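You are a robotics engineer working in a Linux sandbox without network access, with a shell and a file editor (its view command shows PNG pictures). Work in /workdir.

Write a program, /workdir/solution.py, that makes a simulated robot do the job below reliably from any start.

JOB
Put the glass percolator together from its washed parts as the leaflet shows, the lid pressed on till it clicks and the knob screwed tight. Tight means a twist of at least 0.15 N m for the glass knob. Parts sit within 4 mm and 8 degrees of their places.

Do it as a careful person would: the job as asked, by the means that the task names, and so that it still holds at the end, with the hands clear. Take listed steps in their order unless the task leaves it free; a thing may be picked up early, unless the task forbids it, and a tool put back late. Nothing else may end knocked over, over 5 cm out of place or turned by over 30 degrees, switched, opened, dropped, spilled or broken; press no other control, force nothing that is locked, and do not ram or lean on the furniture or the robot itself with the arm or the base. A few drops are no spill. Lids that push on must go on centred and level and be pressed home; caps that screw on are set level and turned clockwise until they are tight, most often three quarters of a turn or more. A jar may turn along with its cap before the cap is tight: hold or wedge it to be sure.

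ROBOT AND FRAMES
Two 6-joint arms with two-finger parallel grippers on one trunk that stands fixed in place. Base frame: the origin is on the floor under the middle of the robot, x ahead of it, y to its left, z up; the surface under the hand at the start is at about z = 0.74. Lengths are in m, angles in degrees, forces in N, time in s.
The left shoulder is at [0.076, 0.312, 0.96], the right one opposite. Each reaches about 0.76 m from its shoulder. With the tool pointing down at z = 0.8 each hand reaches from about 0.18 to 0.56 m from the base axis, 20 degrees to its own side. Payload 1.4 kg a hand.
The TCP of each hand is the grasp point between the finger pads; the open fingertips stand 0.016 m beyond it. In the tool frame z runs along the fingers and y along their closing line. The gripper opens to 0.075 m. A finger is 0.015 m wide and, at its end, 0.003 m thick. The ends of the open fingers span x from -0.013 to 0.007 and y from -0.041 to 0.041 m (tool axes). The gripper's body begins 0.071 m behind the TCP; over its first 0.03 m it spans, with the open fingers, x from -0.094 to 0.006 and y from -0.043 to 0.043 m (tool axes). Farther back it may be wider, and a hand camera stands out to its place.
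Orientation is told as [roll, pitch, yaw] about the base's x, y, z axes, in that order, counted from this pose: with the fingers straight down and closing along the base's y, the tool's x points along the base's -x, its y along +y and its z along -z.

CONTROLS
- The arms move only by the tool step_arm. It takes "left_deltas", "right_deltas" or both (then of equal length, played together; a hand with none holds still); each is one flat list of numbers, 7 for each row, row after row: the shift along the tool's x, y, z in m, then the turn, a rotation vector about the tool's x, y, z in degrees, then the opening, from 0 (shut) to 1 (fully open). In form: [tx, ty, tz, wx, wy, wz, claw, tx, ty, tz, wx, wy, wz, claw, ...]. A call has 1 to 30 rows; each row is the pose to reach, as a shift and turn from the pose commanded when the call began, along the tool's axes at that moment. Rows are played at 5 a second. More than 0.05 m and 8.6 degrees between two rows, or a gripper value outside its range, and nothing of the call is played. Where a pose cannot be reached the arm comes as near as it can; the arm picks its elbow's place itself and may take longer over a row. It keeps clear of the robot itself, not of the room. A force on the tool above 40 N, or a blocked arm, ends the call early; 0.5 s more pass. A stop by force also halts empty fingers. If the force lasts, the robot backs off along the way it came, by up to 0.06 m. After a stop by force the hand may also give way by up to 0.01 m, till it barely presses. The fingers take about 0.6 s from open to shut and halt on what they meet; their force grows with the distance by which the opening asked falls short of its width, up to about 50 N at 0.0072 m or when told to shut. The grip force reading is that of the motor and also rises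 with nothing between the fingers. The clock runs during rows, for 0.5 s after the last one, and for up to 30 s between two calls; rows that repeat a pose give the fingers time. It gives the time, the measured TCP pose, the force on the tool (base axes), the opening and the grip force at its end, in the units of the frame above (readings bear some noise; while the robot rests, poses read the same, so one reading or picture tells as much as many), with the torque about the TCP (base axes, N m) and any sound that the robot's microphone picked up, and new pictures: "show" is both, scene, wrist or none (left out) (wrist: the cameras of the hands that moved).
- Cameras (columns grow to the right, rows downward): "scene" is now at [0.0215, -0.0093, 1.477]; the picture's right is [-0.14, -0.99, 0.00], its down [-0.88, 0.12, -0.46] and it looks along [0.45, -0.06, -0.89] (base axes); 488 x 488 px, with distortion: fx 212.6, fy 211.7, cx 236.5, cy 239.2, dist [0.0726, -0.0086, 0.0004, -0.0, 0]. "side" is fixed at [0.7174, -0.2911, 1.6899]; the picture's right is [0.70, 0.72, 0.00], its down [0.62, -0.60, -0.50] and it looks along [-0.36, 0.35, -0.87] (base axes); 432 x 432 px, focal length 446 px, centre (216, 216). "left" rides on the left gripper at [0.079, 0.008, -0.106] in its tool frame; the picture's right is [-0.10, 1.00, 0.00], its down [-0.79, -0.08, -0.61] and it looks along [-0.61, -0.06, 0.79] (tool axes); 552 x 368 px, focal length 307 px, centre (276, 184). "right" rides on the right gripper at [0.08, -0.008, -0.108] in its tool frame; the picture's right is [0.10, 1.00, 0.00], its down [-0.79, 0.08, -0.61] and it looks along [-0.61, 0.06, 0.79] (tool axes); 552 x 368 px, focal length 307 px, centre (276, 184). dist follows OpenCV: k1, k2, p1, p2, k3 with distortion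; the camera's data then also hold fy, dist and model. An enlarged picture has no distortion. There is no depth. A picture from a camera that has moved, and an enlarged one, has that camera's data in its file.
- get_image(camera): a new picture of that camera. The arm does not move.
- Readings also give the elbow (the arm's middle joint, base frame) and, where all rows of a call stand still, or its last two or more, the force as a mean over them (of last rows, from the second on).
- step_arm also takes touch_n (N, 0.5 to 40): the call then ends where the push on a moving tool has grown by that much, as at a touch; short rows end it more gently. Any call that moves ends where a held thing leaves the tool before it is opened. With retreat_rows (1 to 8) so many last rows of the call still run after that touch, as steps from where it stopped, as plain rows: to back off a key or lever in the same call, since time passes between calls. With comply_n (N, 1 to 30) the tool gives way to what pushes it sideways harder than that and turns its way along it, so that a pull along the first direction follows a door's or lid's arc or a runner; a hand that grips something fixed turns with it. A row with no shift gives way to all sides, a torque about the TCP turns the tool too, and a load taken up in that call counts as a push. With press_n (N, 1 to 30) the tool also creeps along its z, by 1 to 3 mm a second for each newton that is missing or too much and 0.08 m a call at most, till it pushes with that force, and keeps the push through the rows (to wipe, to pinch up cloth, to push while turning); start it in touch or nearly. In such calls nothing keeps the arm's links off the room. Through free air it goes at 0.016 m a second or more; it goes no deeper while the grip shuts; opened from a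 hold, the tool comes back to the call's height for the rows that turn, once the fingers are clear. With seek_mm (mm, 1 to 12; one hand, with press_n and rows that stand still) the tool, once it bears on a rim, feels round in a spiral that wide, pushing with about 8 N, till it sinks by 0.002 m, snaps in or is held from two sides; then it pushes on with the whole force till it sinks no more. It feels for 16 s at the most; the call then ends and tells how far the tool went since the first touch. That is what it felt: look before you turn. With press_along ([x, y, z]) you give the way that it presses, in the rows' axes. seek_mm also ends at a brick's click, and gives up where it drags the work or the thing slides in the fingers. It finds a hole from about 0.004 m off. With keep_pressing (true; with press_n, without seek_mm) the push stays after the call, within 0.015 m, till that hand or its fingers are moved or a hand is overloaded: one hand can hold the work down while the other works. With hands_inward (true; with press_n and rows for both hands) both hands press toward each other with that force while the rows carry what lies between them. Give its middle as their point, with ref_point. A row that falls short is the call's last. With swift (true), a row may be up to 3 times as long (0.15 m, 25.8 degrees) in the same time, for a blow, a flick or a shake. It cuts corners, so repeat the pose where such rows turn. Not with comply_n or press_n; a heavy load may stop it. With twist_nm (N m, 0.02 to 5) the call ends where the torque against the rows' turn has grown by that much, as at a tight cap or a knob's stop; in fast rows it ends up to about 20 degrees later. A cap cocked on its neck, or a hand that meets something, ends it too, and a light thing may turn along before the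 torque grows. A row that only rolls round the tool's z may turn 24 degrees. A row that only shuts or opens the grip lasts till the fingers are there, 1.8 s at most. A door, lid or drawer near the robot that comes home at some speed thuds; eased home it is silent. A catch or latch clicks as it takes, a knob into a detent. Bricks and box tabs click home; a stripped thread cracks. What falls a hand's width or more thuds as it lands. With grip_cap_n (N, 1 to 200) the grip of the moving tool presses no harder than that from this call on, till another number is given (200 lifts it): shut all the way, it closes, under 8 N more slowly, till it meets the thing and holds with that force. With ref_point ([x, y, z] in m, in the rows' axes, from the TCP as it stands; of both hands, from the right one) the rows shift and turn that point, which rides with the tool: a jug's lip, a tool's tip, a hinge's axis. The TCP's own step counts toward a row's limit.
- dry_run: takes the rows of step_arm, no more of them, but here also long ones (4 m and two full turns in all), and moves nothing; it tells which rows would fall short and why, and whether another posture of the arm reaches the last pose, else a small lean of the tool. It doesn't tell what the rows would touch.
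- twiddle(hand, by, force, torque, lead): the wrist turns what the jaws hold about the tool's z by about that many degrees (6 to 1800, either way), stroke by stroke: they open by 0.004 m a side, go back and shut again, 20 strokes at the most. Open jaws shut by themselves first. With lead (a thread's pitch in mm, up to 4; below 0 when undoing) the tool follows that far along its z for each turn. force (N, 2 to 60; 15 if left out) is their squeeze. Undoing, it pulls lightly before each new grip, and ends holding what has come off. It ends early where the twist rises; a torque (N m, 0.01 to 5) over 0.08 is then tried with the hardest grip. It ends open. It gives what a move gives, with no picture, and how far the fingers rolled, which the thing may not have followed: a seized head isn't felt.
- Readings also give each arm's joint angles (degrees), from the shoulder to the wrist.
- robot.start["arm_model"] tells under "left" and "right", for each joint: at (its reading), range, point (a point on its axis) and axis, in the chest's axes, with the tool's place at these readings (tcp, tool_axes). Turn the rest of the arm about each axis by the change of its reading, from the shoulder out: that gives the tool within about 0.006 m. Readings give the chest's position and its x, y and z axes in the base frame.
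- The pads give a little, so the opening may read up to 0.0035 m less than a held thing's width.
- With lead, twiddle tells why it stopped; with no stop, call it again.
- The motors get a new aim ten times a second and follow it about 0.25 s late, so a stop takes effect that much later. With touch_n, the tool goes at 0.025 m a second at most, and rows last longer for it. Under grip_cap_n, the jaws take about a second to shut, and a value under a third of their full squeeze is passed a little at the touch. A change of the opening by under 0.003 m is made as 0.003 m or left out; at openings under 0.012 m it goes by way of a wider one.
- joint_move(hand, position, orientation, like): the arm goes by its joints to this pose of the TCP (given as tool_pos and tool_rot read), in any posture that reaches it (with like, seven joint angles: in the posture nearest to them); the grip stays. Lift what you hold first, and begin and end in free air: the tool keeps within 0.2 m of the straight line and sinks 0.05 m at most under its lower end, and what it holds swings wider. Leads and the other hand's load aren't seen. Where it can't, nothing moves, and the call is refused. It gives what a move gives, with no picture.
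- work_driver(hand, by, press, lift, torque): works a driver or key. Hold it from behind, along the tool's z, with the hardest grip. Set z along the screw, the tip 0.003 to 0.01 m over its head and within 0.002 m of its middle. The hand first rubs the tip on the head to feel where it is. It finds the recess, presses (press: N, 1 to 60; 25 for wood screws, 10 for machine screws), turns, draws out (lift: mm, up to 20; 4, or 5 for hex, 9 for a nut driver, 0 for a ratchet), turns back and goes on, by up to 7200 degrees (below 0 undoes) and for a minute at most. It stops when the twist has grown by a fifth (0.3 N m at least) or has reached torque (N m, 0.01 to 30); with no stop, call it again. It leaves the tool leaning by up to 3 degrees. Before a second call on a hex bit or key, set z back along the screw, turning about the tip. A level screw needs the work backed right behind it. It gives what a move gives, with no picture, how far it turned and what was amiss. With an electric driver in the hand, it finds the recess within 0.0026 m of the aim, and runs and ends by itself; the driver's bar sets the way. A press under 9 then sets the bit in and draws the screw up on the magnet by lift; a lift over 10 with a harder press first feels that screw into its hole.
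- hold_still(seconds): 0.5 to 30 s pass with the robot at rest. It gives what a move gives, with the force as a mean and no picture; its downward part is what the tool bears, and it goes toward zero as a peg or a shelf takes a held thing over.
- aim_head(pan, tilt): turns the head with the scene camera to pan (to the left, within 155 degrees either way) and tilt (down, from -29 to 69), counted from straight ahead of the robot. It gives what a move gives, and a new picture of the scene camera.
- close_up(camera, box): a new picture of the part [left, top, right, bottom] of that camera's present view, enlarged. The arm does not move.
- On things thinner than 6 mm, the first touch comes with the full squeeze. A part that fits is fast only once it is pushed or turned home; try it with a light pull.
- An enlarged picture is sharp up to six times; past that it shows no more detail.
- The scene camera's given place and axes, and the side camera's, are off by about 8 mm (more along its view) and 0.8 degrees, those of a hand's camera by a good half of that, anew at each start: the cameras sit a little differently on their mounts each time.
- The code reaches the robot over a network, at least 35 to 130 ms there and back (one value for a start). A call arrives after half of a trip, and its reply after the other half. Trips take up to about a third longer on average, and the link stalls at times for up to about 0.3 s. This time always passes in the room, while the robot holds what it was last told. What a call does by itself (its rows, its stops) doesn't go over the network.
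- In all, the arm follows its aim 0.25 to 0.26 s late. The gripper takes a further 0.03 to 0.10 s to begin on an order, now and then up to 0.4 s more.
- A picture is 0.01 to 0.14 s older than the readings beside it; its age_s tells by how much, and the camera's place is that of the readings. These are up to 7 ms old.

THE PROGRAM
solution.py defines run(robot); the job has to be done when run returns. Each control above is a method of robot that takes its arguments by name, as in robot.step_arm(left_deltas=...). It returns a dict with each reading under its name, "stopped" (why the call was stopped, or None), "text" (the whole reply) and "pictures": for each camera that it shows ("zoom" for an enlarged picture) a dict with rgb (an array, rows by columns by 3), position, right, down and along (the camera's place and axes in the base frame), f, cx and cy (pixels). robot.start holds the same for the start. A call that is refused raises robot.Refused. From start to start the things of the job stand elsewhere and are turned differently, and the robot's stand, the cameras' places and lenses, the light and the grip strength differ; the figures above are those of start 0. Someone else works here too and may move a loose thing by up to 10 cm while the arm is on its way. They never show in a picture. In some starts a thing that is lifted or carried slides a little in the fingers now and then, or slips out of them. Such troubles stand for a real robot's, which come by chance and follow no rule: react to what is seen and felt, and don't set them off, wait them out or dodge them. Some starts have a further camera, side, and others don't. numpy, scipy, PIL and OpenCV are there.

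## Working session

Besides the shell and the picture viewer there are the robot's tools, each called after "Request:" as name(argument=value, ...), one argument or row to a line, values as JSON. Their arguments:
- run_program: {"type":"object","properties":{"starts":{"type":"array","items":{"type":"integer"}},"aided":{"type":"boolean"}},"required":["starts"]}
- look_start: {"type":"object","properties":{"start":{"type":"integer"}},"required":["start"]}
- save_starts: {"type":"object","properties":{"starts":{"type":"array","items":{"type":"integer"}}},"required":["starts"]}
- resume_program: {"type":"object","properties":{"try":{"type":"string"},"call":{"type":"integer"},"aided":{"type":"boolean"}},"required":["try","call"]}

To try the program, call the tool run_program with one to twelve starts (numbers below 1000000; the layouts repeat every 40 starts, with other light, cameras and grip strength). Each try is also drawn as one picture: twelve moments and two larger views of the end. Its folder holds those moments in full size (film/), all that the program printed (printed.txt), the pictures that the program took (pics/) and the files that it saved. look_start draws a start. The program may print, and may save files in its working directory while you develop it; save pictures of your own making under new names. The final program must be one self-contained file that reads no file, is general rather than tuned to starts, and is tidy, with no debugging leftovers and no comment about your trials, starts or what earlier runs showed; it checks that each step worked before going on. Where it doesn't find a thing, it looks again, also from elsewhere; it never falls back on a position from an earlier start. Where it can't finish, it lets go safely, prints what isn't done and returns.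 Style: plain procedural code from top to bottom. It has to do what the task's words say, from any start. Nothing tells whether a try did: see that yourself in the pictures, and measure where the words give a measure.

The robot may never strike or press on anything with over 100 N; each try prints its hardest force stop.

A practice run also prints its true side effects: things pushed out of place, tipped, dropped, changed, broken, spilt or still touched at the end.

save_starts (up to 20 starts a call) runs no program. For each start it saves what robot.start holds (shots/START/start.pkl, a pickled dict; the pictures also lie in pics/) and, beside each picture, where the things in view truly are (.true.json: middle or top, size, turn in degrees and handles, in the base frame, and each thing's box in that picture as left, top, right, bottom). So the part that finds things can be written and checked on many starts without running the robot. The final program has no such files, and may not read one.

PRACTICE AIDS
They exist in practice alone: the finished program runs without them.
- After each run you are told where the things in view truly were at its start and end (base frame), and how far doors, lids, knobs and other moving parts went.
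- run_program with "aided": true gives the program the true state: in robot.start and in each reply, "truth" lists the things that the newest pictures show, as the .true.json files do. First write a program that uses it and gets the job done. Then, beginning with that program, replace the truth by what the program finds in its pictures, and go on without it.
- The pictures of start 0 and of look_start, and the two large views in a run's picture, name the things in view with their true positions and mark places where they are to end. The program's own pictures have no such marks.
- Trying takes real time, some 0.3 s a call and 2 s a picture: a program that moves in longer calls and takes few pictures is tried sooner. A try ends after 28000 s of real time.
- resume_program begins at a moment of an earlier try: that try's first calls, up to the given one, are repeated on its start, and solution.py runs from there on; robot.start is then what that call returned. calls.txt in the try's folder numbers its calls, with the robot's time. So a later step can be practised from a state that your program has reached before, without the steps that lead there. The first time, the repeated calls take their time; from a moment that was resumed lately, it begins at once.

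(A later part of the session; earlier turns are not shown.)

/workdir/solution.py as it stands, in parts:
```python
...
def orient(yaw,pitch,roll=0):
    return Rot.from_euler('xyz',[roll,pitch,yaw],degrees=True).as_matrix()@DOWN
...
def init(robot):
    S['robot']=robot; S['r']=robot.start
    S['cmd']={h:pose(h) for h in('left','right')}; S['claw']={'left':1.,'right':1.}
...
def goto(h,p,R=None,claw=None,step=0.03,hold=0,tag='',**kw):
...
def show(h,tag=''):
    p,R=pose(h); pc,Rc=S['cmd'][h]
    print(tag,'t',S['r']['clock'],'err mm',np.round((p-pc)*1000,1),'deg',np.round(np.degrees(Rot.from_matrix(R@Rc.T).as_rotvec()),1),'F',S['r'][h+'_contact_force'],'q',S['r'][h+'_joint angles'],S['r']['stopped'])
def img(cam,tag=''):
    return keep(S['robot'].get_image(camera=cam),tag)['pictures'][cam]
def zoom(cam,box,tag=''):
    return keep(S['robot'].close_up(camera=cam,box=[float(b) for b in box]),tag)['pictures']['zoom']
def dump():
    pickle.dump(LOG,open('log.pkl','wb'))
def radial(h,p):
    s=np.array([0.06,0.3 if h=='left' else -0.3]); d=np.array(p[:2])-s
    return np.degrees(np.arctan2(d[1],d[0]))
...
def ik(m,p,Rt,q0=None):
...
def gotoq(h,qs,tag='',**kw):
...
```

Request:
run_program(
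  starts=[4],
)

```text
start 4: the program ran to its end; ended at 250 s after 511 calls; force stops 0; side effects: none; picture: runs/007_start4/film.png
truly, at the start (base frame, m): percolator pot middle [0.404, -0.108, 0.806], turned 115.0 degrees; pump stem middle [0.501, 0.248, 0.811], turned -145.0 degrees; basket spring middle [0.477, 0.184, 0.749], turned 28.0 degrees; brass collar middle [0.614, 0.113, 0.744], turned -98.0 degrees; coffee basket middle [0.461, -0.354, 0.758], turned -25.0 degrees; mesh filter middle [0.58, -0.495, 0.75], turned 136.0 degrees; spreader plate middle [0.544, 0.011, 0.748], turned 111.0 degrees; sealing ring middle [0.332, 0.061, 0.762], turned -88.0 degrees; pot lid middle [0.575, -0.229, 0.756], turned 69.0 degrees; glass knob middle [0.381, -0.474, 0.754], turned -82.0 degrees; draining board middle [0.33, 0.111, 0.75], turned -88.0 degrees
truly, at the end (base frame, m): percolator pot middle [0.404, -0.108, 0.806], turned 115.0 degrees; pump stem middle [0.501, 0.248, 0.811], turned -145.0 degrees; basket spring middle [0.477, 0.184, 0.749], turned 28.0 degrees; brass collar middle [0.614, 0.113, 0.744], turned -98.0 degrees; coffee basket middle [0.461, -0.354, 0.758], turned -25.0 degrees; mesh filter middle [0.58, -0.495, 0.75], turned 136.0 degrees; spreader plate middle [0.544, 0.011, 0.748], turned 111.0 degrees; sealing ring middle [0.332, 0.061, 0.762], turned -88.0 degrees; pot lid middle [0.575, -0.229, 0.756], turned 69.0 degrees; glass knob middle [0.381, -0.474, 0.754], turned -82.0 degrees; draining board middle [0.33, 0.111, 0.75], turned -88.0 degrees; leaflet middle [0.806, -0.009, 0.873], turned -99.0 degrees
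```

```bash
cd /workdir; python3 -c "import matplotlib; print(matplotlib.__version__)"; cat > dev/plot.py <<'EOF'
import numpy as np, cv2
COL=[(200,0,0),(0,140,0),(0,0,220),(200,120,0),(150,0,150),(0,150,150),(90,90,90)]
def plot(series,title='',size=(480,320),dots=True):
    W,H=size; im=np.full((H,W,3),255,np.uint8)
    X=np.concatenate([np.asarray(s[0],float) for s in series]); Y=np.concatenate([np.asarray(s[1],float) for s in series])
    x0,x1,y0,y1=X.min(),X.max()+1e-9,Y.min(),Y.max()+1e-9
    f=lambda x,y:(int(45+(x-x0)/(x1-x0)*(W-55)),int(H-22-(y-y0)/(y1-y0)*(H-42)))
    for v in np.linspace(y0,y1,5):
        cv2.line(im,f(x0,v),f(x1,v),(225,225,225)); cv2.putText(im,f'{v:.3g}',(0,f(x0,v)[1]),0,0.38,(0,0,0))
    for v in np.linspace(x0,x1,5):
        cv2.line(im,f(v,y0),f(v,y1),(225,225,225)); cv2.putText(im,f'{v:.3g}',(f(v,y0)[0]-15,H-6),0,0.38,(0,0,0))
    for k,s in enumerate(series):
        P=[f(x,y) for x,y in zip(s[0],s[1])]
        if len(s)<3:
            for a,b in zip(P,P[1:]): cv2.line(im,a,b,COL[k%7],1,cv2.LINE_AA)
        if dots:
            for a in P: cv2.circle(im,a,2,COL[k%7],-1)
    cv2.putText(im,title,(50,13),0,0.45,(0,0,0))
    return im
def sheet(ims,name,n=4,scale=1):
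    from PIL import Image
    H=max(i.shape[0] for i in ims); W=max(i.shape[1] for i in ims)
    ims=[np.pad(i,((0,H-i.shape[0]),(0,W-i.shape[1]),(0,0))) for i in ims]
    while len(ims)%n: ims.append(ims[0]*0)
    im=np.vstack([np.hstack(ims[i:i+n]) for i in range(0,len(ims),n)])
    if scale!=1: im=cv2.resize(im,None,fx=scale,fy=scale,interpolation=cv2.INTER_AREA)
    Image.fromarray(im).save(name)
EOF
python3 - <<'EOF'
import pickle,sys,numpy as np,cv2
sys.path.insert(0,'dev')
from kin import *; from plot import *
L=pickle.load(open('runs/007_start4/log.pkl','rb'))
st=pickle.load(open('shots/4/start.pkl','rb')); m=st['arm_model']['right']
ims=[]
def cam(p): return np.array([p['right'],p['down'],p['along']]).T
for j in (0,1,3,4,5,6):
    C=[];Q=[];pics=[]
    for i,(t,r,s,c) in enumerate(L):
        if t==f'step {j}':
            C.append(r['qcmd']); Q.append(s['right_joint angles']); pics.append(L[i+1][1]['pictures']['zoom'])
    C=np.array(C);Q=np.array(Q); c0=C[12]
    # predicted shift by reading vs seen shift
    g=[cv2.cvtColor(p['rgb'],cv2.COLOR_RGB2GRAY).astype(np.float32) for p in pics]
    ref=12; p0=pics[ref]
    X=np.array([0.404,-0.108,0.80])
    pr=[];se=[]
    gb=cv2.GaussianBlur(g[ref],(0,0),1.5); e=np.hypot(*np.gradient(gb)); e=cv2.boxFilter(e,-1,(60,60)); e[:110]=0;e[-110:]=0;e[:,:130]=0;e[:,-130:]=0
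    v,u=np.unravel_index(e.argmax(),e.shape); T=g[ref][v-35:v+35,u-35:u+35]
    d=cam(p0)@np.array([(u-p0['cx'])/p0['f'],(v-p0['cy'])/p0['f'],1]); X=p0['position']+d*(0.80-p0['position'][2])/d[2]
    for p,gi in zip(pics,g):
        x=cam(p).T@(X-p['position']); pr.append([p['cx']+p['f']*x[0]/x[2]-u,p['cy']+p['f']*x[1]/x[2]-v])
        M=cv2.matchTemplate(gi,T,cv2.TM_CCOEFF_NORMED); M=cv2.resize(M,None,fx=4,fy=4,interpolation=cv2.INTER_CUBIC); b,a=np.unravel_index(M.argmax(),M.shape); se.append([(a-1.5)/4+35-u,(b-1.5)/4+35-v])
    pr=np.array(pr);se=np.array(se); k=int(np.ptp(pr[:,1])>np.ptp(pr[:,0]))
    ims.append(plot([(C[:,j]-c0[j],Q[:,j]-c0[j])],f'J{j+1} cmd->read'))
    ims.append(plot([(pr[:,k],se[:,k]-pr[:,k])],f'J{j+1} predicted px -> seen-pred'))
sheet(ims,'tmp/a.png')
for t,r,s,c in L:
    if t=='still': print(s['right_tool_pos'],s['right_joint angles'])
print(pics[0]['f'])
EOF
```

```text
[0.4213, -0.1204, 0.9597] [26.5, 20.0, 0.0, 85.5, 54.4, 90.1, -0.8]
[0.4213, -0.1203, 0.9598] [26.5, 20.0, 0.0, 85.5, 54.4, 90.1, -0.8]
[0.4214, -0.1203, 0.9598] [26.5, 20.0, 0.0, 85.4, 54.4, 90.1, -0.8]
[0.4214, -0.1203, 0.9599] [26.5, 20.0, 0.0, 85.4, 54.4, 90.1, -0.8]
[0.4215, -0.1203, 0.9599] [26.5, 20.0, 0.0, 85.4, 54.4, 90.1, -0.8]
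[0.4215, -0.1202, 0.96] [26.5, 20.0, 0.0, 85.4, 54.4, 90.1, -0.9]
940.9Traceback (most recent call last):
  File "<string>", line 1, in <module>
    import matplotlib; print(matplotlib.__version__)
    ^^^^^^^^^^^^^^^^^
ModuleNotFoundError: No module named 'matplotlib'
```

View /workdir/tmp/a.png

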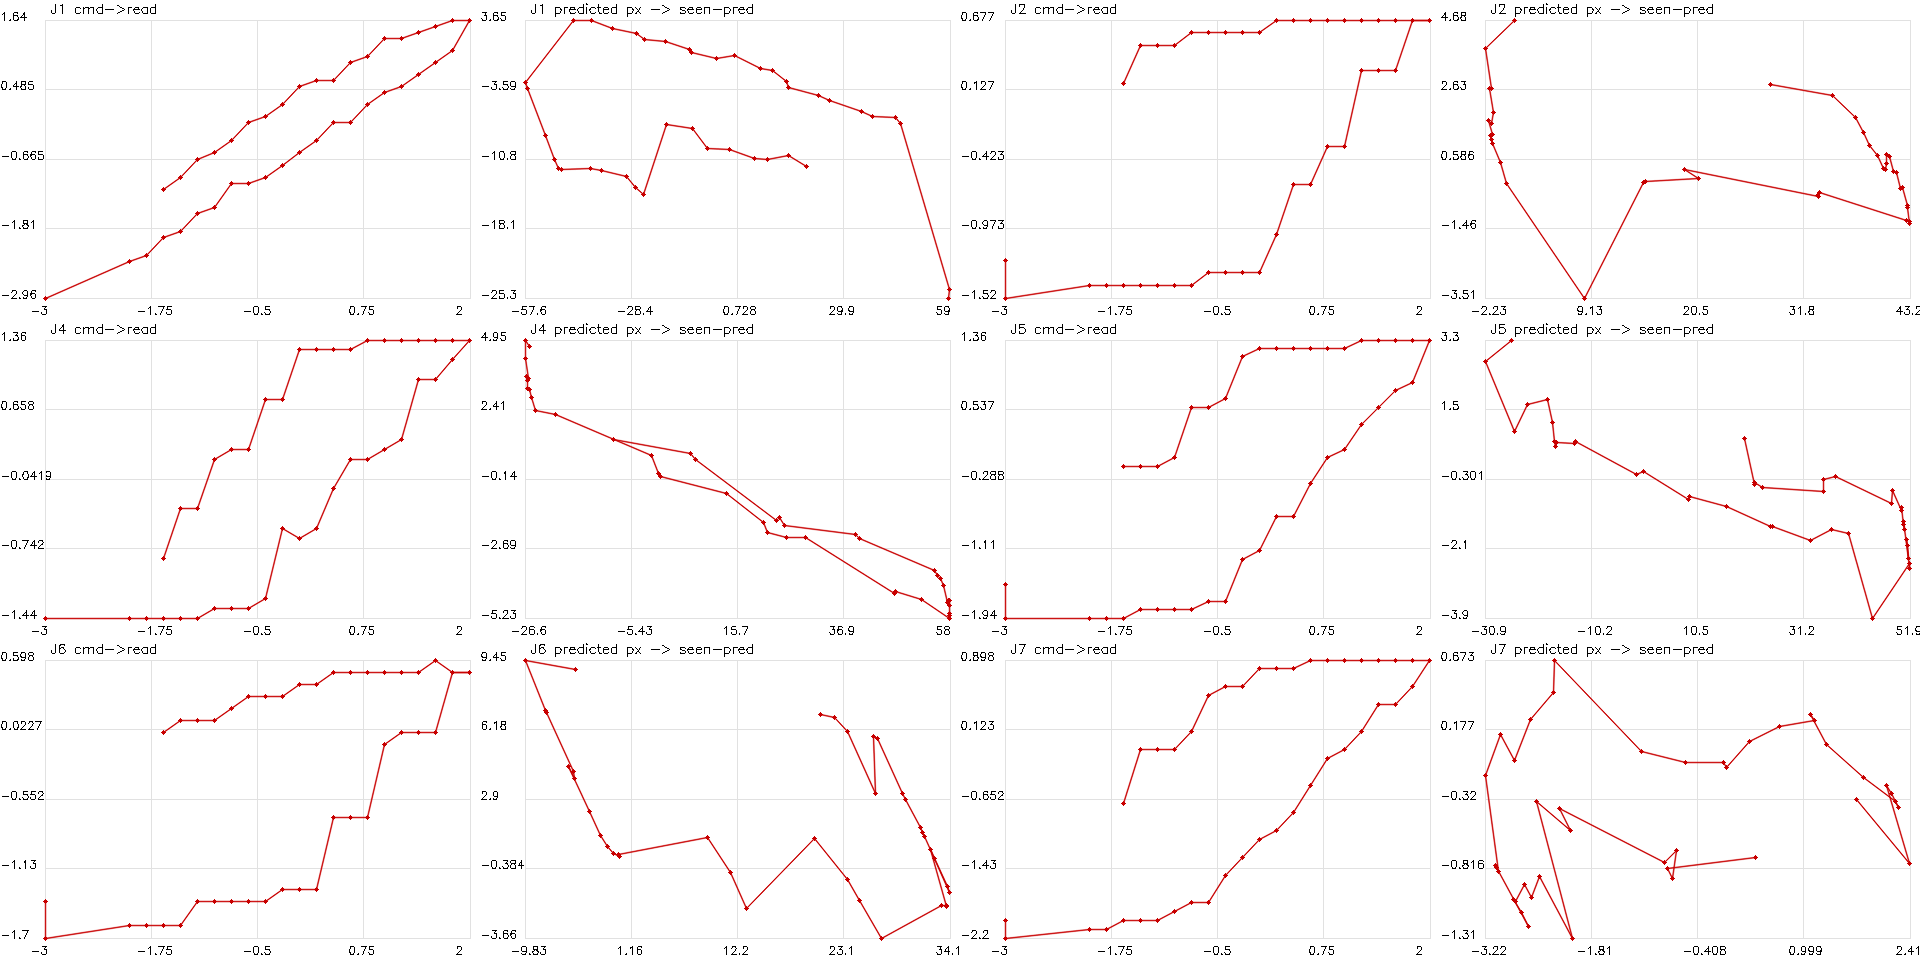

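```bash
cd /workdir; sed -n '1,/^def run/p' solution.py | head -n -1 > dev/explib2.py; cp dev/explib2.py solution.py; cat >> solution.py <<'EOF'
def run(robot):
    init(robot)
    rng=np.random.default_rng(0)
    h='right'; m=robot.start['arm_model'][h]
    T={t['name']:t for t in robot.start['truth']}
    P=np.array(T['percolator pot']['centre']); P[2]=0.96; R=orient(radial(h,P),-20)
    goto(h,P,R); q0,ok=ik(m,P,R)
    on=np.array([1,1,0,1,1,1,1.])
    s=np.array([1,1,0,1,-1,1,1.]); A=np.array([1.5,3,0,2.5,2.5,3,2.5])
    for name in 'ABCDE':
        for k in range(12):
            q=q0+on*rng.uniform(-.5,.5,7)
            if name=='A': rows=[q-s*A*f for f in (1,1,.66,.33,0,0,0)]
            if name=='B': rows=[q-s*A*f for f in (1,1,.85,.7,.56,.42,.28,.14,0,0,0)]
            if name=='C': rows=[q+s*A*f*(-1)**i for i,f in enumerate(np.linspace(.9,0.1,16))]+[q]
            if name=='D': rows=[q+s*A*f*(-1)**(i//2) for i,f in enumerate(np.linspace(.8,0.15,24))]+[q]
            if name=='E': rows=[q-s*A*f for f in (1,1,0,0,0)]
            gotoq(h,rows,tag=f'step {name}')
            zoom(h,[186,20,366,140],f'pic {name}')
    dump()
EOF
```

```text
(no output)
```

Request:
run_program(
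  starts=[4,6],
  aided=true,
)

```text
start 4: the program crashed; ended at 62 s after 50 calls; force stops 0; side effects: none; picture: runs/008_start4/film.png
truly, at the start (base frame, m): percolator pot middle [0.404, -0.108, 0.806], turned 115.0 degrees; pump stem middle [0.501, 0.248, 0.811], turned -145.0 degrees; basket spring middle [0.477, 0.184, 0.749], turned 28.0 degrees; brass collar middle [0.614, 0.113, 0.744], turned -98.0 degrees; coffee basket middle [0.461, -0.354, 0.758], turned -25.0 degrees; mesh filter middle [0.58, -0.495, 0.75], turned 136.0 degrees; spreader plate middle [0.544, 0.011, 0.748], turned 111.0 degrees; sealing ring middle [0.332, 0.061, 0.762], turned -88.0 degrees; pot lid middle [0.575, -0.229, 0.756], turned 69.0 degrees; glass knob middle [0.381, -0.474, 0.754], turned -82.0 degrees; draining board middle [0.33, 0.111, 0.75], turned -88.0 degrees
truly, at the end (base frame, m): percolator pot middle [0.404, -0.108, 0.806], turned 115.0 degrees; pump stem middle [0.501, 0.248, 0.811], turned -145.0 degrees; basket spring middle [0.477, 0.184, 0.749], turned 28.0 degrees; brass collar middle [0.614, 0.113, 0.744], turned -98.0 degrees; coffee basket middle [0.461, -0.354, 0.758], turned -25.0 degrees; mesh filter middle [0.58, -0.495, 0.75], turned 136.0 degrees; spreader plate middle [0.544, 0.011, 0.748], turned 111.0 degrees; sealing ring middle [0.332, 0.061, 0.762], turned -88.0 degrees; pot lid middle [0.575, -0.229, 0.756], turned 69.0 degrees; glass knob middle [0.381, -0.474, 0.754], turned -82.0 degrees; draining board middle [0.33, 0.111, 0.75], turned -88.0 degrees; leaflet middle [0.806, -0.009, 0.873], turned -99.0 degrees
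Traceback (most recent call last):
  File "solution.py", line 88, in run
    gotoq(h,rows,tag=f'step {name}')
    ~~~~~^^^^^^^^^^^^^^^^^^^^^^^^^^^
  File "solution.py", line 68, in gotoq
    r=keep(S['robot'].step_arm(**{h+'_deltas':[float(x) for x in rows]},**kw),tag)
           ~~~~~~~~~~~~~~~~~~~^^^^^^^^^^^^^^^^^^^^^^^^^^^^^^^^^^^^^^^^^^^^^^^
Refused: row 2 steps farther than a row can; nothing moved

start 6: the program crashed; ended at 60 s after 50 calls; force stops 0; side effects: none; picture: runs/008_start6/film.png
truly, at the start (base frame, m): percolator pot middle [0.453, -0.078, 0.806], turned -92.0 degrees; pump stem middle [0.518, 0.212, 0.811], turned 28.0 degrees; basket spring middle [0.415, 0.059, 0.749], turned 65.0 degrees; brass collar middle [0.338, 0.013, 0.744], turned 108.0 degrees; coffee basket middle [0.526, -0.306, 0.758], turned 104.0 degrees; mesh filter middle [0.346, -0.068, 0.75], turned 76.0 degrees; spreader plate middle [0.617, 0.183, 0.748], turned -94.0 degrees; sealing ring middle [0.319, 0.24, 0.762], turned -106.0 degrees; pot lid middle [0.384, -0.275, 0.756], turned -2.0 degrees; glass knob middle [0.547, -0.087, 0.754], turned 44.0 degrees; draining board middle [0.333, 0.288, 0.75], turned -106.0 degrees
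truly, at the end (base frame, m): percolator pot middle [0.453, -0.078, 0.806], turned -92.0 degrees; pump stem middle [0.518, 0.212, 0.811], turned 28.0 degrees; basket spring middle [0.415, 0.059, 0.749], turned 65.0 degrees; brass collar middle [0.338, 0.013, 0.744], turned 108.0 degrees; coffee basket middle [0.526, -0.306, 0.758], turned 104.0 degrees; mesh filter middle [0.346, -0.068, 0.75], turned 76.0 degrees; spreader plate middle [0.617, 0.183, 0.748], turned -94.0 degrees; sealing ring middle [0.319, 0.24, 0.762], turned -106.0 degrees; pot lid middle [0.384, -0.275, 0.756], turned -2.0 degrees; glass knob middle [0.547, -0.087, 0.754], turned 44.0 degrees; draining board middle [0.333, 0.288, 0.75], turned -106.0 degrees; leaflet middle [0.812, 0.005, 0.873], turned -97.0 degrees
Traceback (most recent call last):
  File "solution.py", line 88, in run
    gotoq(h,rows,tag=f'step {name}')
    ~~~~~^^^^^^^^^^^^^^^^^^^^^^^^^^^
  File "solution.py", line 68, in gotoq
    r=keep(S['robot'].step_arm(**{h+'_deltas':[float(x) for x in rows]},**kw),tag)
           ~~~~~~~~~~~~~~~~~~~^^^^^^^^^^^^^^^^^^^^^^^^^^^^^^^^^^^^^^^^^^^^^^^
Refused: row 2 steps farther than a row can; nothing moved
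```

```bash
cd /workdir; cat > dev/an1.py <<'EOF'
import pickle,sys,numpy as np,cv2,glob
sys.path.insert(0,'dev')
from kin import *; from plot import *
np.set_printoptions(precision=2,suppress=True,linewidth=200)
def cam(p): return np.array([p['right'],p['down'],p['along']]).T
for D in sorted(glob.glob('runs/*'))[-2:]:
  L=pickle.load(open(D+'/log.pkl','rb'))
  for name in 'ABCDEFG':
    C=[];Q=[];pics=[];E=[]
    for i,(t,r,s,c) in enumerate(L):
        if t==f'step {name}':
            C.append(r['qcmd']); Q.append(s['right_joint angles']); pics.append(L[i+1][1]['pictures']['zoom']); E.append((np.array(s['right_tool_pos'])-c['right'][0])*1000)
    if not C: continue
    C=np.array(C);Q=np.array(Q);E=np.array(E)
    g=[cv2.cvtColor(p['rgb'],cv2.COLOR_RGB2GRAY).astype(np.float32) for p in pics]
    ref=0; p0=pics[ref]; pr=[];se=[]
    gb=cv2.GaussianBlur(g[ref],(0,0),1.5); e=np.hypot(*np.gradient(gb)); e=cv2.boxFilter(e,-1,(60,60)); e[:110]=0;e[-110:]=0;e[:,:130]=0;e[:,-130:]=0
    v,u=np.unravel_index(e.argmax(),e.shape); T=g[ref][v-35:v+35,u-35:u+35]
    d=cam(p0)@np.array([(u-p0['cx'])/p0['f'],(v-p0['cy'])/p0['f'],1]); X=p0['position']+d*(0.84-p0['position'][2])/d[2]
    for p,gi in zip(pics,g):
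        x=cam(p).T@(X-p['position']); pr.append([p['cx']+p['f']*x[0]/x[2]-u,p['cy']+p['f']*x[1]/x[2]-v])
        M=cv2.matchTemplate(gi,T,cv2.TM_CCOEFF_NORMED); M=cv2.resize(M,None,fx=4,fy=4,interpolation=cv2.INTER_CUBIC); b,a=np.unravel_index(M.argmax(),M.shape); se.append([(a-1.5)/4+35-u,(b-1.5)/4+35-v])
    dd=(np.array(se)-pr)*x[2]/p0['f']*1000
    print(D,name,'mean',(Q-C).mean(0),'sd',(Q-C).std(0),'xyz',E.mean(0),E.std(0),'play mm',dd.std(0))
EOF
python3 dev/an1.py
```

```text
Traceback (most recent call last):
  File "/workdir/dev/an1.py", line 7, in <module>
    L=pickle.load(open(D+'/log.pkl','rb'))
                  ~~~~^^^^^^^^^^^^^^^^^^^
FileNotFoundError: [Errno 2] No such file or directory: 'runs/008_start4/log.pkl'
```

```bash
cd /workdir; sed -i 's/s=np.array(\[1,1,0,1,-1,1,1.\]); A=.*/s=np.array([1,1,0,1,-1,1,1.]); A=np.array([1.0,2.2,0,1.8,1.8,2.2,1.8])/; s/for name in .ABCDE.:/for name in "CDAB":/; s/(1,1,.66,.33,0,0,0)/(1.4,1.4,.9,.45,0,0,0)/; s/rows=\[q-s\*A\*f for f in (1,1,.85/rows=[q-s*A*f*1.4 for f in (1,1,.85/' solution.py; tail -22 solution.py | head -12
```

```text
    LOG[-1][1]['qcmd']=np.array(q)
    return r
def run(robot):
    init(robot)
    rng=np.random.default_rng(0)
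    h='right'; m=robot.start['arm_model'][h]
    T={t['name']:t for t in robot.start['truth']}
    P=np.array(T['percolator pot']['centre']); P[2]=0.96; R=orient(radial(h,P),-20)
    goto(h,P,R); q0,ok=ik(m,P,R)
    on=np.array([1,1,0,1,1,1,1.])
    s=np.array([1,1,0,1,-1,1,1.]); A=np.array([1.0,2.2,0,1.8,1.8,2.2,1.8])
    for name in "CDAB":
```

Request:
run_program(
  starts=[4,6],
  aided=true,
)

```text
start 4: the program ran to its end; ended at 178 s after 97 calls; force stops 0; side effects: none; picture: runs/009_start4/film.png
truly, at the start (base frame, m): percolator pot middle [0.404, -0.108, 0.806], turned 115.0 degrees; pump stem middle [0.501, 0.248, 0.811], turned -145.0 degrees; basket spring middle [0.477, 0.184, 0.749], turned 28.0 degrees; brass collar middle [0.614, 0.113, 0.744], turned -98.0 degrees; coffee basket middle [0.461, -0.354, 0.758], turned -25.0 degrees; mesh filter middle [0.58, -0.495, 0.75], turned 136.0 degrees; spreader plate middle [0.544, 0.011, 0.748], turned 111.0 degrees; sealing ring middle [0.332, 0.061, 0.762], turned -88.0 degrees; pot lid middle [0.575, -0.229, 0.756], turned 69.0 degrees; glass knob middle [0.381, -0.474, 0.754], turned -82.0 degrees; draining board middle [0.33, 0.111, 0.75], turned -88.0 degrees
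truly, at the end (base frame, m): percolator pot middle [0.404, -0.108, 0.806], turned 115.0 degrees; pump stem middle [0.501, 0.248, 0.811], turned -145.0 degrees; basket spring middle [0.477, 0.184, 0.749], turned 28.0 degrees; brass collar middle [0.614, 0.113, 0.744], turned -98.0 degrees; coffee basket middle [0.461, -0.354, 0.758], turned -25.0 degrees; mesh filter middle [0.58, -0.495, 0.75], turned 136.0 degrees; spreader plate middle [0.544, 0.011, 0.748], turned 111.0 degrees; sealing ring middle [0.332, 0.061, 0.762], turned -88.0 degrees; pot lid middle [0.575, -0.229, 0.756], turned 69.0 degrees; glass knob middle [0.381, -0.474, 0.754], turned -82.0 degrees; draining board middle [0.33, 0.111, 0.75], turned -88.0 degrees; leaflet middle [0.806, -0.009, 0.873], turned -99.0 degrees

start 6: the program ran to its end; ended at 175 s after 97 calls; force stops 0; side effects: none; picture: runs/009_start6/film.png
truly, at the start (base frame, m): percolator pot middle [0.453, -0.078, 0.806], turned -92.0 degrees; pump stem middle [0.518, 0.212, 0.811], turned 28.0 degrees; basket spring middle [0.415, 0.059, 0.749], turned 65.0 degrees; brass collar middle [0.338, 0.013, 0.744], turned 108.0 degrees; coffee basket middle [0.526, -0.306, 0.758], turned 104.0 degrees; mesh filter middle [0.346, -0.068, 0.75], turned 76.0 degrees; spreader plate middle [0.617, 0.183, 0.748], turned -94.0 degrees; sealing ring middle [0.319, 0.24, 0.762], turned -106.0 degrees; pot lid middle [0.384, -0.275, 0.756], turned -2.0 degrees; glass knob middle [0.547, -0.087, 0.754], turned 44.0 degrees; draining board middle [0.333, 0.288, 0.75], turned -106.0 degrees
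truly, at the end (base frame, m): percolator pot middle [0.453, -0.078, 0.806], turned -92.0 degrees; pump stem middle [0.518, 0.212, 0.811], turned 28.0 degrees; basket spring middle [0.415, 0.059, 0.749], turned 65.0 degrees; brass collar middle [0.338, 0.013, 0.744], turned 108.0 degrees; coffee basket middle [0.526, -0.306, 0.758], turned 104.0 degrees; mesh filter middle [0.346, -0.068, 0.75], turned 76.0 degrees; spreader plate middle [0.617, 0.183, 0.748], turned -94.0 degrees; sealing ring middle [0.319, 0.24, 0.762], turned -106.0 degrees; pot lid middle [0.384, -0.275, 0.756], turned -2.0 degrees; glass knob middle [0.547, -0.087, 0.754], turned 44.0 degrees; draining board middle [0.333, 0.288, 0.75], turned -106.0 degrees; leaflet middle [0.812, 0.005, 0.873], turned -97.0 degrees
```

```bash
cd /workdir; python3 dev/an1.py
```

```text
runs/009_start4 A mean [-0.48 -1.11  0.   -0.92  1.   -1.18 -0.98] sd [0.09 0.17 0.   0.17 0.14 0.1  0.11] xyz [ 0.04 -0.63 11.23] [0.45 0.43 0.92] play mm [0.53 0.58]
runs/009_start4 B mean [-0.47 -1.11  0.   -0.84  0.94 -1.22 -1.03] sd [0.1  0.18 0.   0.23 0.15 0.14 0.11] xyz [-0.23 -0.69 10.9 ] [0.53 0.53 0.77] play mm [0.41 0.65]
runs/009_start4 C mean [-0.04 -0.1   0.    0.2  -0.02  0.11  0.13] sd [0.06 0.18 0.   0.28 0.21 0.27 0.25] xyz [-0.57 -0.74 -0.32] [1.3  0.77 1.93] play mm [0.79 0.23]
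runs/009_start4 D mean [-0.04  0.28  0.    0.16  0.02  0.   -0.02] sd [0.06 0.12 0.   0.13 0.12 0.1  0.07] xyz [-0.53 -0.63 -2.65] [0.29 0.3  1.17] play mm [1.08 0.74]
runs/009_start6 A mean [-0.45 -1.18  0.   -0.76  1.09 -1.15 -0.91] sd [0.13 0.19 0.   0.41 0.23 0.1  0.12] xyz [-1.09 -1.61 12.05] [1.04 0.76 1.42] play mm [0.37 0.32]
runs/009_start6 B mean [-0.47 -1.18  0.   -0.81  1.15 -1.1  -0.92] sd [0.09 0.27 0.   0.23 0.18 0.13 0.13] xyz [-1.1  -1.83 12.22] [0.5  0.6  2.06] play mm [0.38 0.51]
runs/009_start6 C mean [-0.01 -0.33  0.    0.43  0.14  0.11  0.09] sd [0.13 0.19 0.   0.21 0.32 0.24 0.21] xyz [-1.72 -1.46  0.28] [1.   1.08 1.82] play mm [0.87 0.34]
runs/009_start6 D mean [-0.03  0.27  0.    0.36 -0.08 -0.03 -0.05] sd [0.05 0.15 0.   0.19 0.18 0.06 0.08] xyz [-1.06 -0.68 -3.87] [0.92 0.66 1.85] play mm [0.55 0.39]
```

```bash
cd /workdir; cp dev/explib2.py solution.py; cat >> solution.py <<'EOF'
def proj(p,X):
    d=np.array(X)-p['position']; z=d@p['along']
    return np.array([p['cx']+p['f']*d@p['right']/z, p['cy']+p['f']*d@p['down']/z]),z
def zat(cam,p,X,r,tag):
    uv,z=proj(p,X); r=r*p['f']/z; a=1.5 if cam in('left','right') else 1
    return zoom(cam,[uv[0]-r*a,uv[1]-r,uv[0]+r*a,uv[1]+r],tag)
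def run(robot):
    init(robot)
    T={t['name']:t for t in robot.start['truth']}
    c=np.array(T['pump stem']['centre']); h='left'
    R=orient(radial(h,c),-40); view=R@np.array([-0.6,0,0.8])
    goto(h,[0.3,0.3,0.96],R)
    goto(h,c+[0,0,0.05]-view*0.09,R,hold=4); p=img(h,'stem full')
    zat(h,p,c+[0,0,0.065],0.03,'z stem top'); zat(h,p,c+[0,0,0.0],0.035,'z stem mid'); zat(h,p,c+[0,0,-0.055],0.035,'z stem foot')
    goto(h,[0.3,0.3,0.96],R); goto(h,[0.3,0.45,0.98],orient(30,0))
    h='right'; c=np.array(T['percolator pot']['centre'])
    R=orient(radial(h,c),5); goto(h,[0.3,-0.3,0.98],R)
    goto(h,c+[0,0,0.17]+R@np.array([-0.05,0,0]),R,hold=4); p=img(h,'z pot top'); zat(h,p,c+[0,0,-0.06],0.05,'z pot floor')
    R=orient(radial(h,c),-20); view=R@np.array([-0.6,0,0.8])
    goto(h,c+[0,0,0.13]-view*0.03,R,hold=4); p=img(h,'z pot'); zat(h,p,c+[0,0,0.05],0.055,'z pot rim')
    # the left hand watches the right one
    goto('right',[0.40,-0.10,0.97],orient(0,0),hold=4,claw=0.3)
    goto('left',[0.36,0.25,1.0],orient(-90,-20)); goto('left',[0.39,0.22,1.04],orient(-90,-48),hold=4); show('left'); show('right')
    p=img('left','g side'); zat('left',p,[0.43,-0.1,1.08],0.16,'g side zoom');zat('left',p,[0.43,-0.1,1.0],0.07,'g side zoom')
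    goto('right',[0.38,-0.10,0.97],orient(90,0),hold=4,claw=0.3)
    p=img('left','g front'); zat('left',p,[0.38,-0.06,1.08],0.16,'g front zoom');zat('left',p,[0.38,-0.1,1.0],0.07,'g front zoom')
    goto('right',[0.36,-0.14,0.97],orient(-75,0),hold=4,claw=1)
    p=img('left','g back'); zat('left',p,[0.36,-0.14,1.08],0.16,'g back zoom')
    goto('left',[0.33,0.15,0.93],orient(-115,-35),hold=4); show('left'); img('left','g base')
    img('side','g sidecam')
    dump()
EOF
```

```text
(no output)
```

Request:
run_program(
  starts=[4],
  aided=true,
)

```text
start 4: the program ran to its end; ended at 37 s after 31 calls; force stops 0; side effects: none; picture: runs/010_start4/film.png
truly, at the start (base frame, m): percolator pot middle [0.404, -0.108, 0.806], turned 115.0 degrees; pump stem middle [0.501, 0.248, 0.811], turned -145.0 degrees; basket spring middle [0.477, 0.184, 0.749], turned 28.0 degrees; brass collar middle [0.614, 0.113, 0.744], turned -98.0 degrees; coffee basket middle [0.461, -0.354, 0.758], turned -25.0 degrees; mesh filter middle [0.58, -0.495, 0.75], turned 136.0 degrees; spreader plate middle [0.544, 0.011, 0.748], turned 111.0 degrees; sealing ring middle [0.332, 0.061, 0.762], turned -88.0 degrees; pot lid middle [0.575, -0.229, 0.756], turned 69.0 degrees; glass knob middle [0.381, -0.474, 0.754], turned -82.0 degrees; draining board middle [0.33, 0.111, 0.75], turned -88.0 degrees
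truly, at the end (base frame, m): percolator pot middle [0.404, -0.108, 0.806], turned 115.0 degrees; pump stem middle [0.501, 0.248, 0.811], turned -145.0 degrees; basket spring middle [0.477, 0.184, 0.749], turned 28.0 degrees; brass collar middle [0.614, 0.113, 0.744], turned -98.0 degrees; coffee basket middle [0.461, -0.354, 0.758], turned -25.0 degrees; mesh filter middle [0.58, -0.495, 0.75], turned 136.0 degrees; spreader plate middle [0.544, 0.011, 0.748], turned 111.0 degrees; sealing ring middle [0.332, 0.061, 0.762], turned -88.0 degrees; pot lid middle [0.575, -0.229, 0.756], turned 69.0 degrees; glass knob middle [0.381, -0.474, 0.754], turned -82.0 degrees; draining board middle [0.33, 0.111, 0.75], turned -88.0 degrees
 t 23.7 err mm [-2.6 -1.3 -2.3] deg [ 1.4 -0.7  0. ] F [-3.0, -0.8, -2.8] q [-1.6, 12.7, 0.0, 81.8, 86.5, 43.4, -92.3] None
 t 23.7 err mm [-61.2 -83.1   3.1] deg [ 1.3 -0.6  1.2] F [-2.5, -0.3, -1.9] q [19.6, 14.8, 0.0, 89.3, 75.0, 89.0, 18.4] None
 t 36.7 err mm [-2.1 -0.5  0.6] deg [-0.3  1.9  1.1] F [2.7, -0.5, 0.5] q [17.8, 11.7, 0.0, 104.4, 69.9, 54.4, -97.5] None
```

```bash
cd /workdir; cat > dev/show.py <<'EOF'
import pickle,sys,numpy as np,glob,re
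sys.path.insert(0,'/workdir/dev')
from plot import *
D=sys.argv[1]; D=sorted(glob.glob('/workdir/runs/*'))[int(D)] if D.startswith('-') else D
L=pickle.load(open(D+'/log.pkl','rb'))
ims=[]
for t,r,_,_ in L:
    if re.search(sys.argv[2],t) and r.get('pictures'):
        for k,p in r['pictures'].items():
            im=p['rgb']; im=np.ascontiguousarray(im[::-1,::-1] if im.shape[1]==552 else im)
            cv2.putText(im,t,(4,14),0,0.45,(255,255,0)); ims.append(im)
sheet(ims,'/workdir/tmp/'+(sys.argv[3] if len(sys.argv)>3 else 'a')+'.png',int(sys.argv[4]) if len(sys.argv)>4 else 3)
EOF
python3 dev/show.py -1 '^z' a; python3 dev/show.py -1 '^g' b
```

```text
(no output)
```

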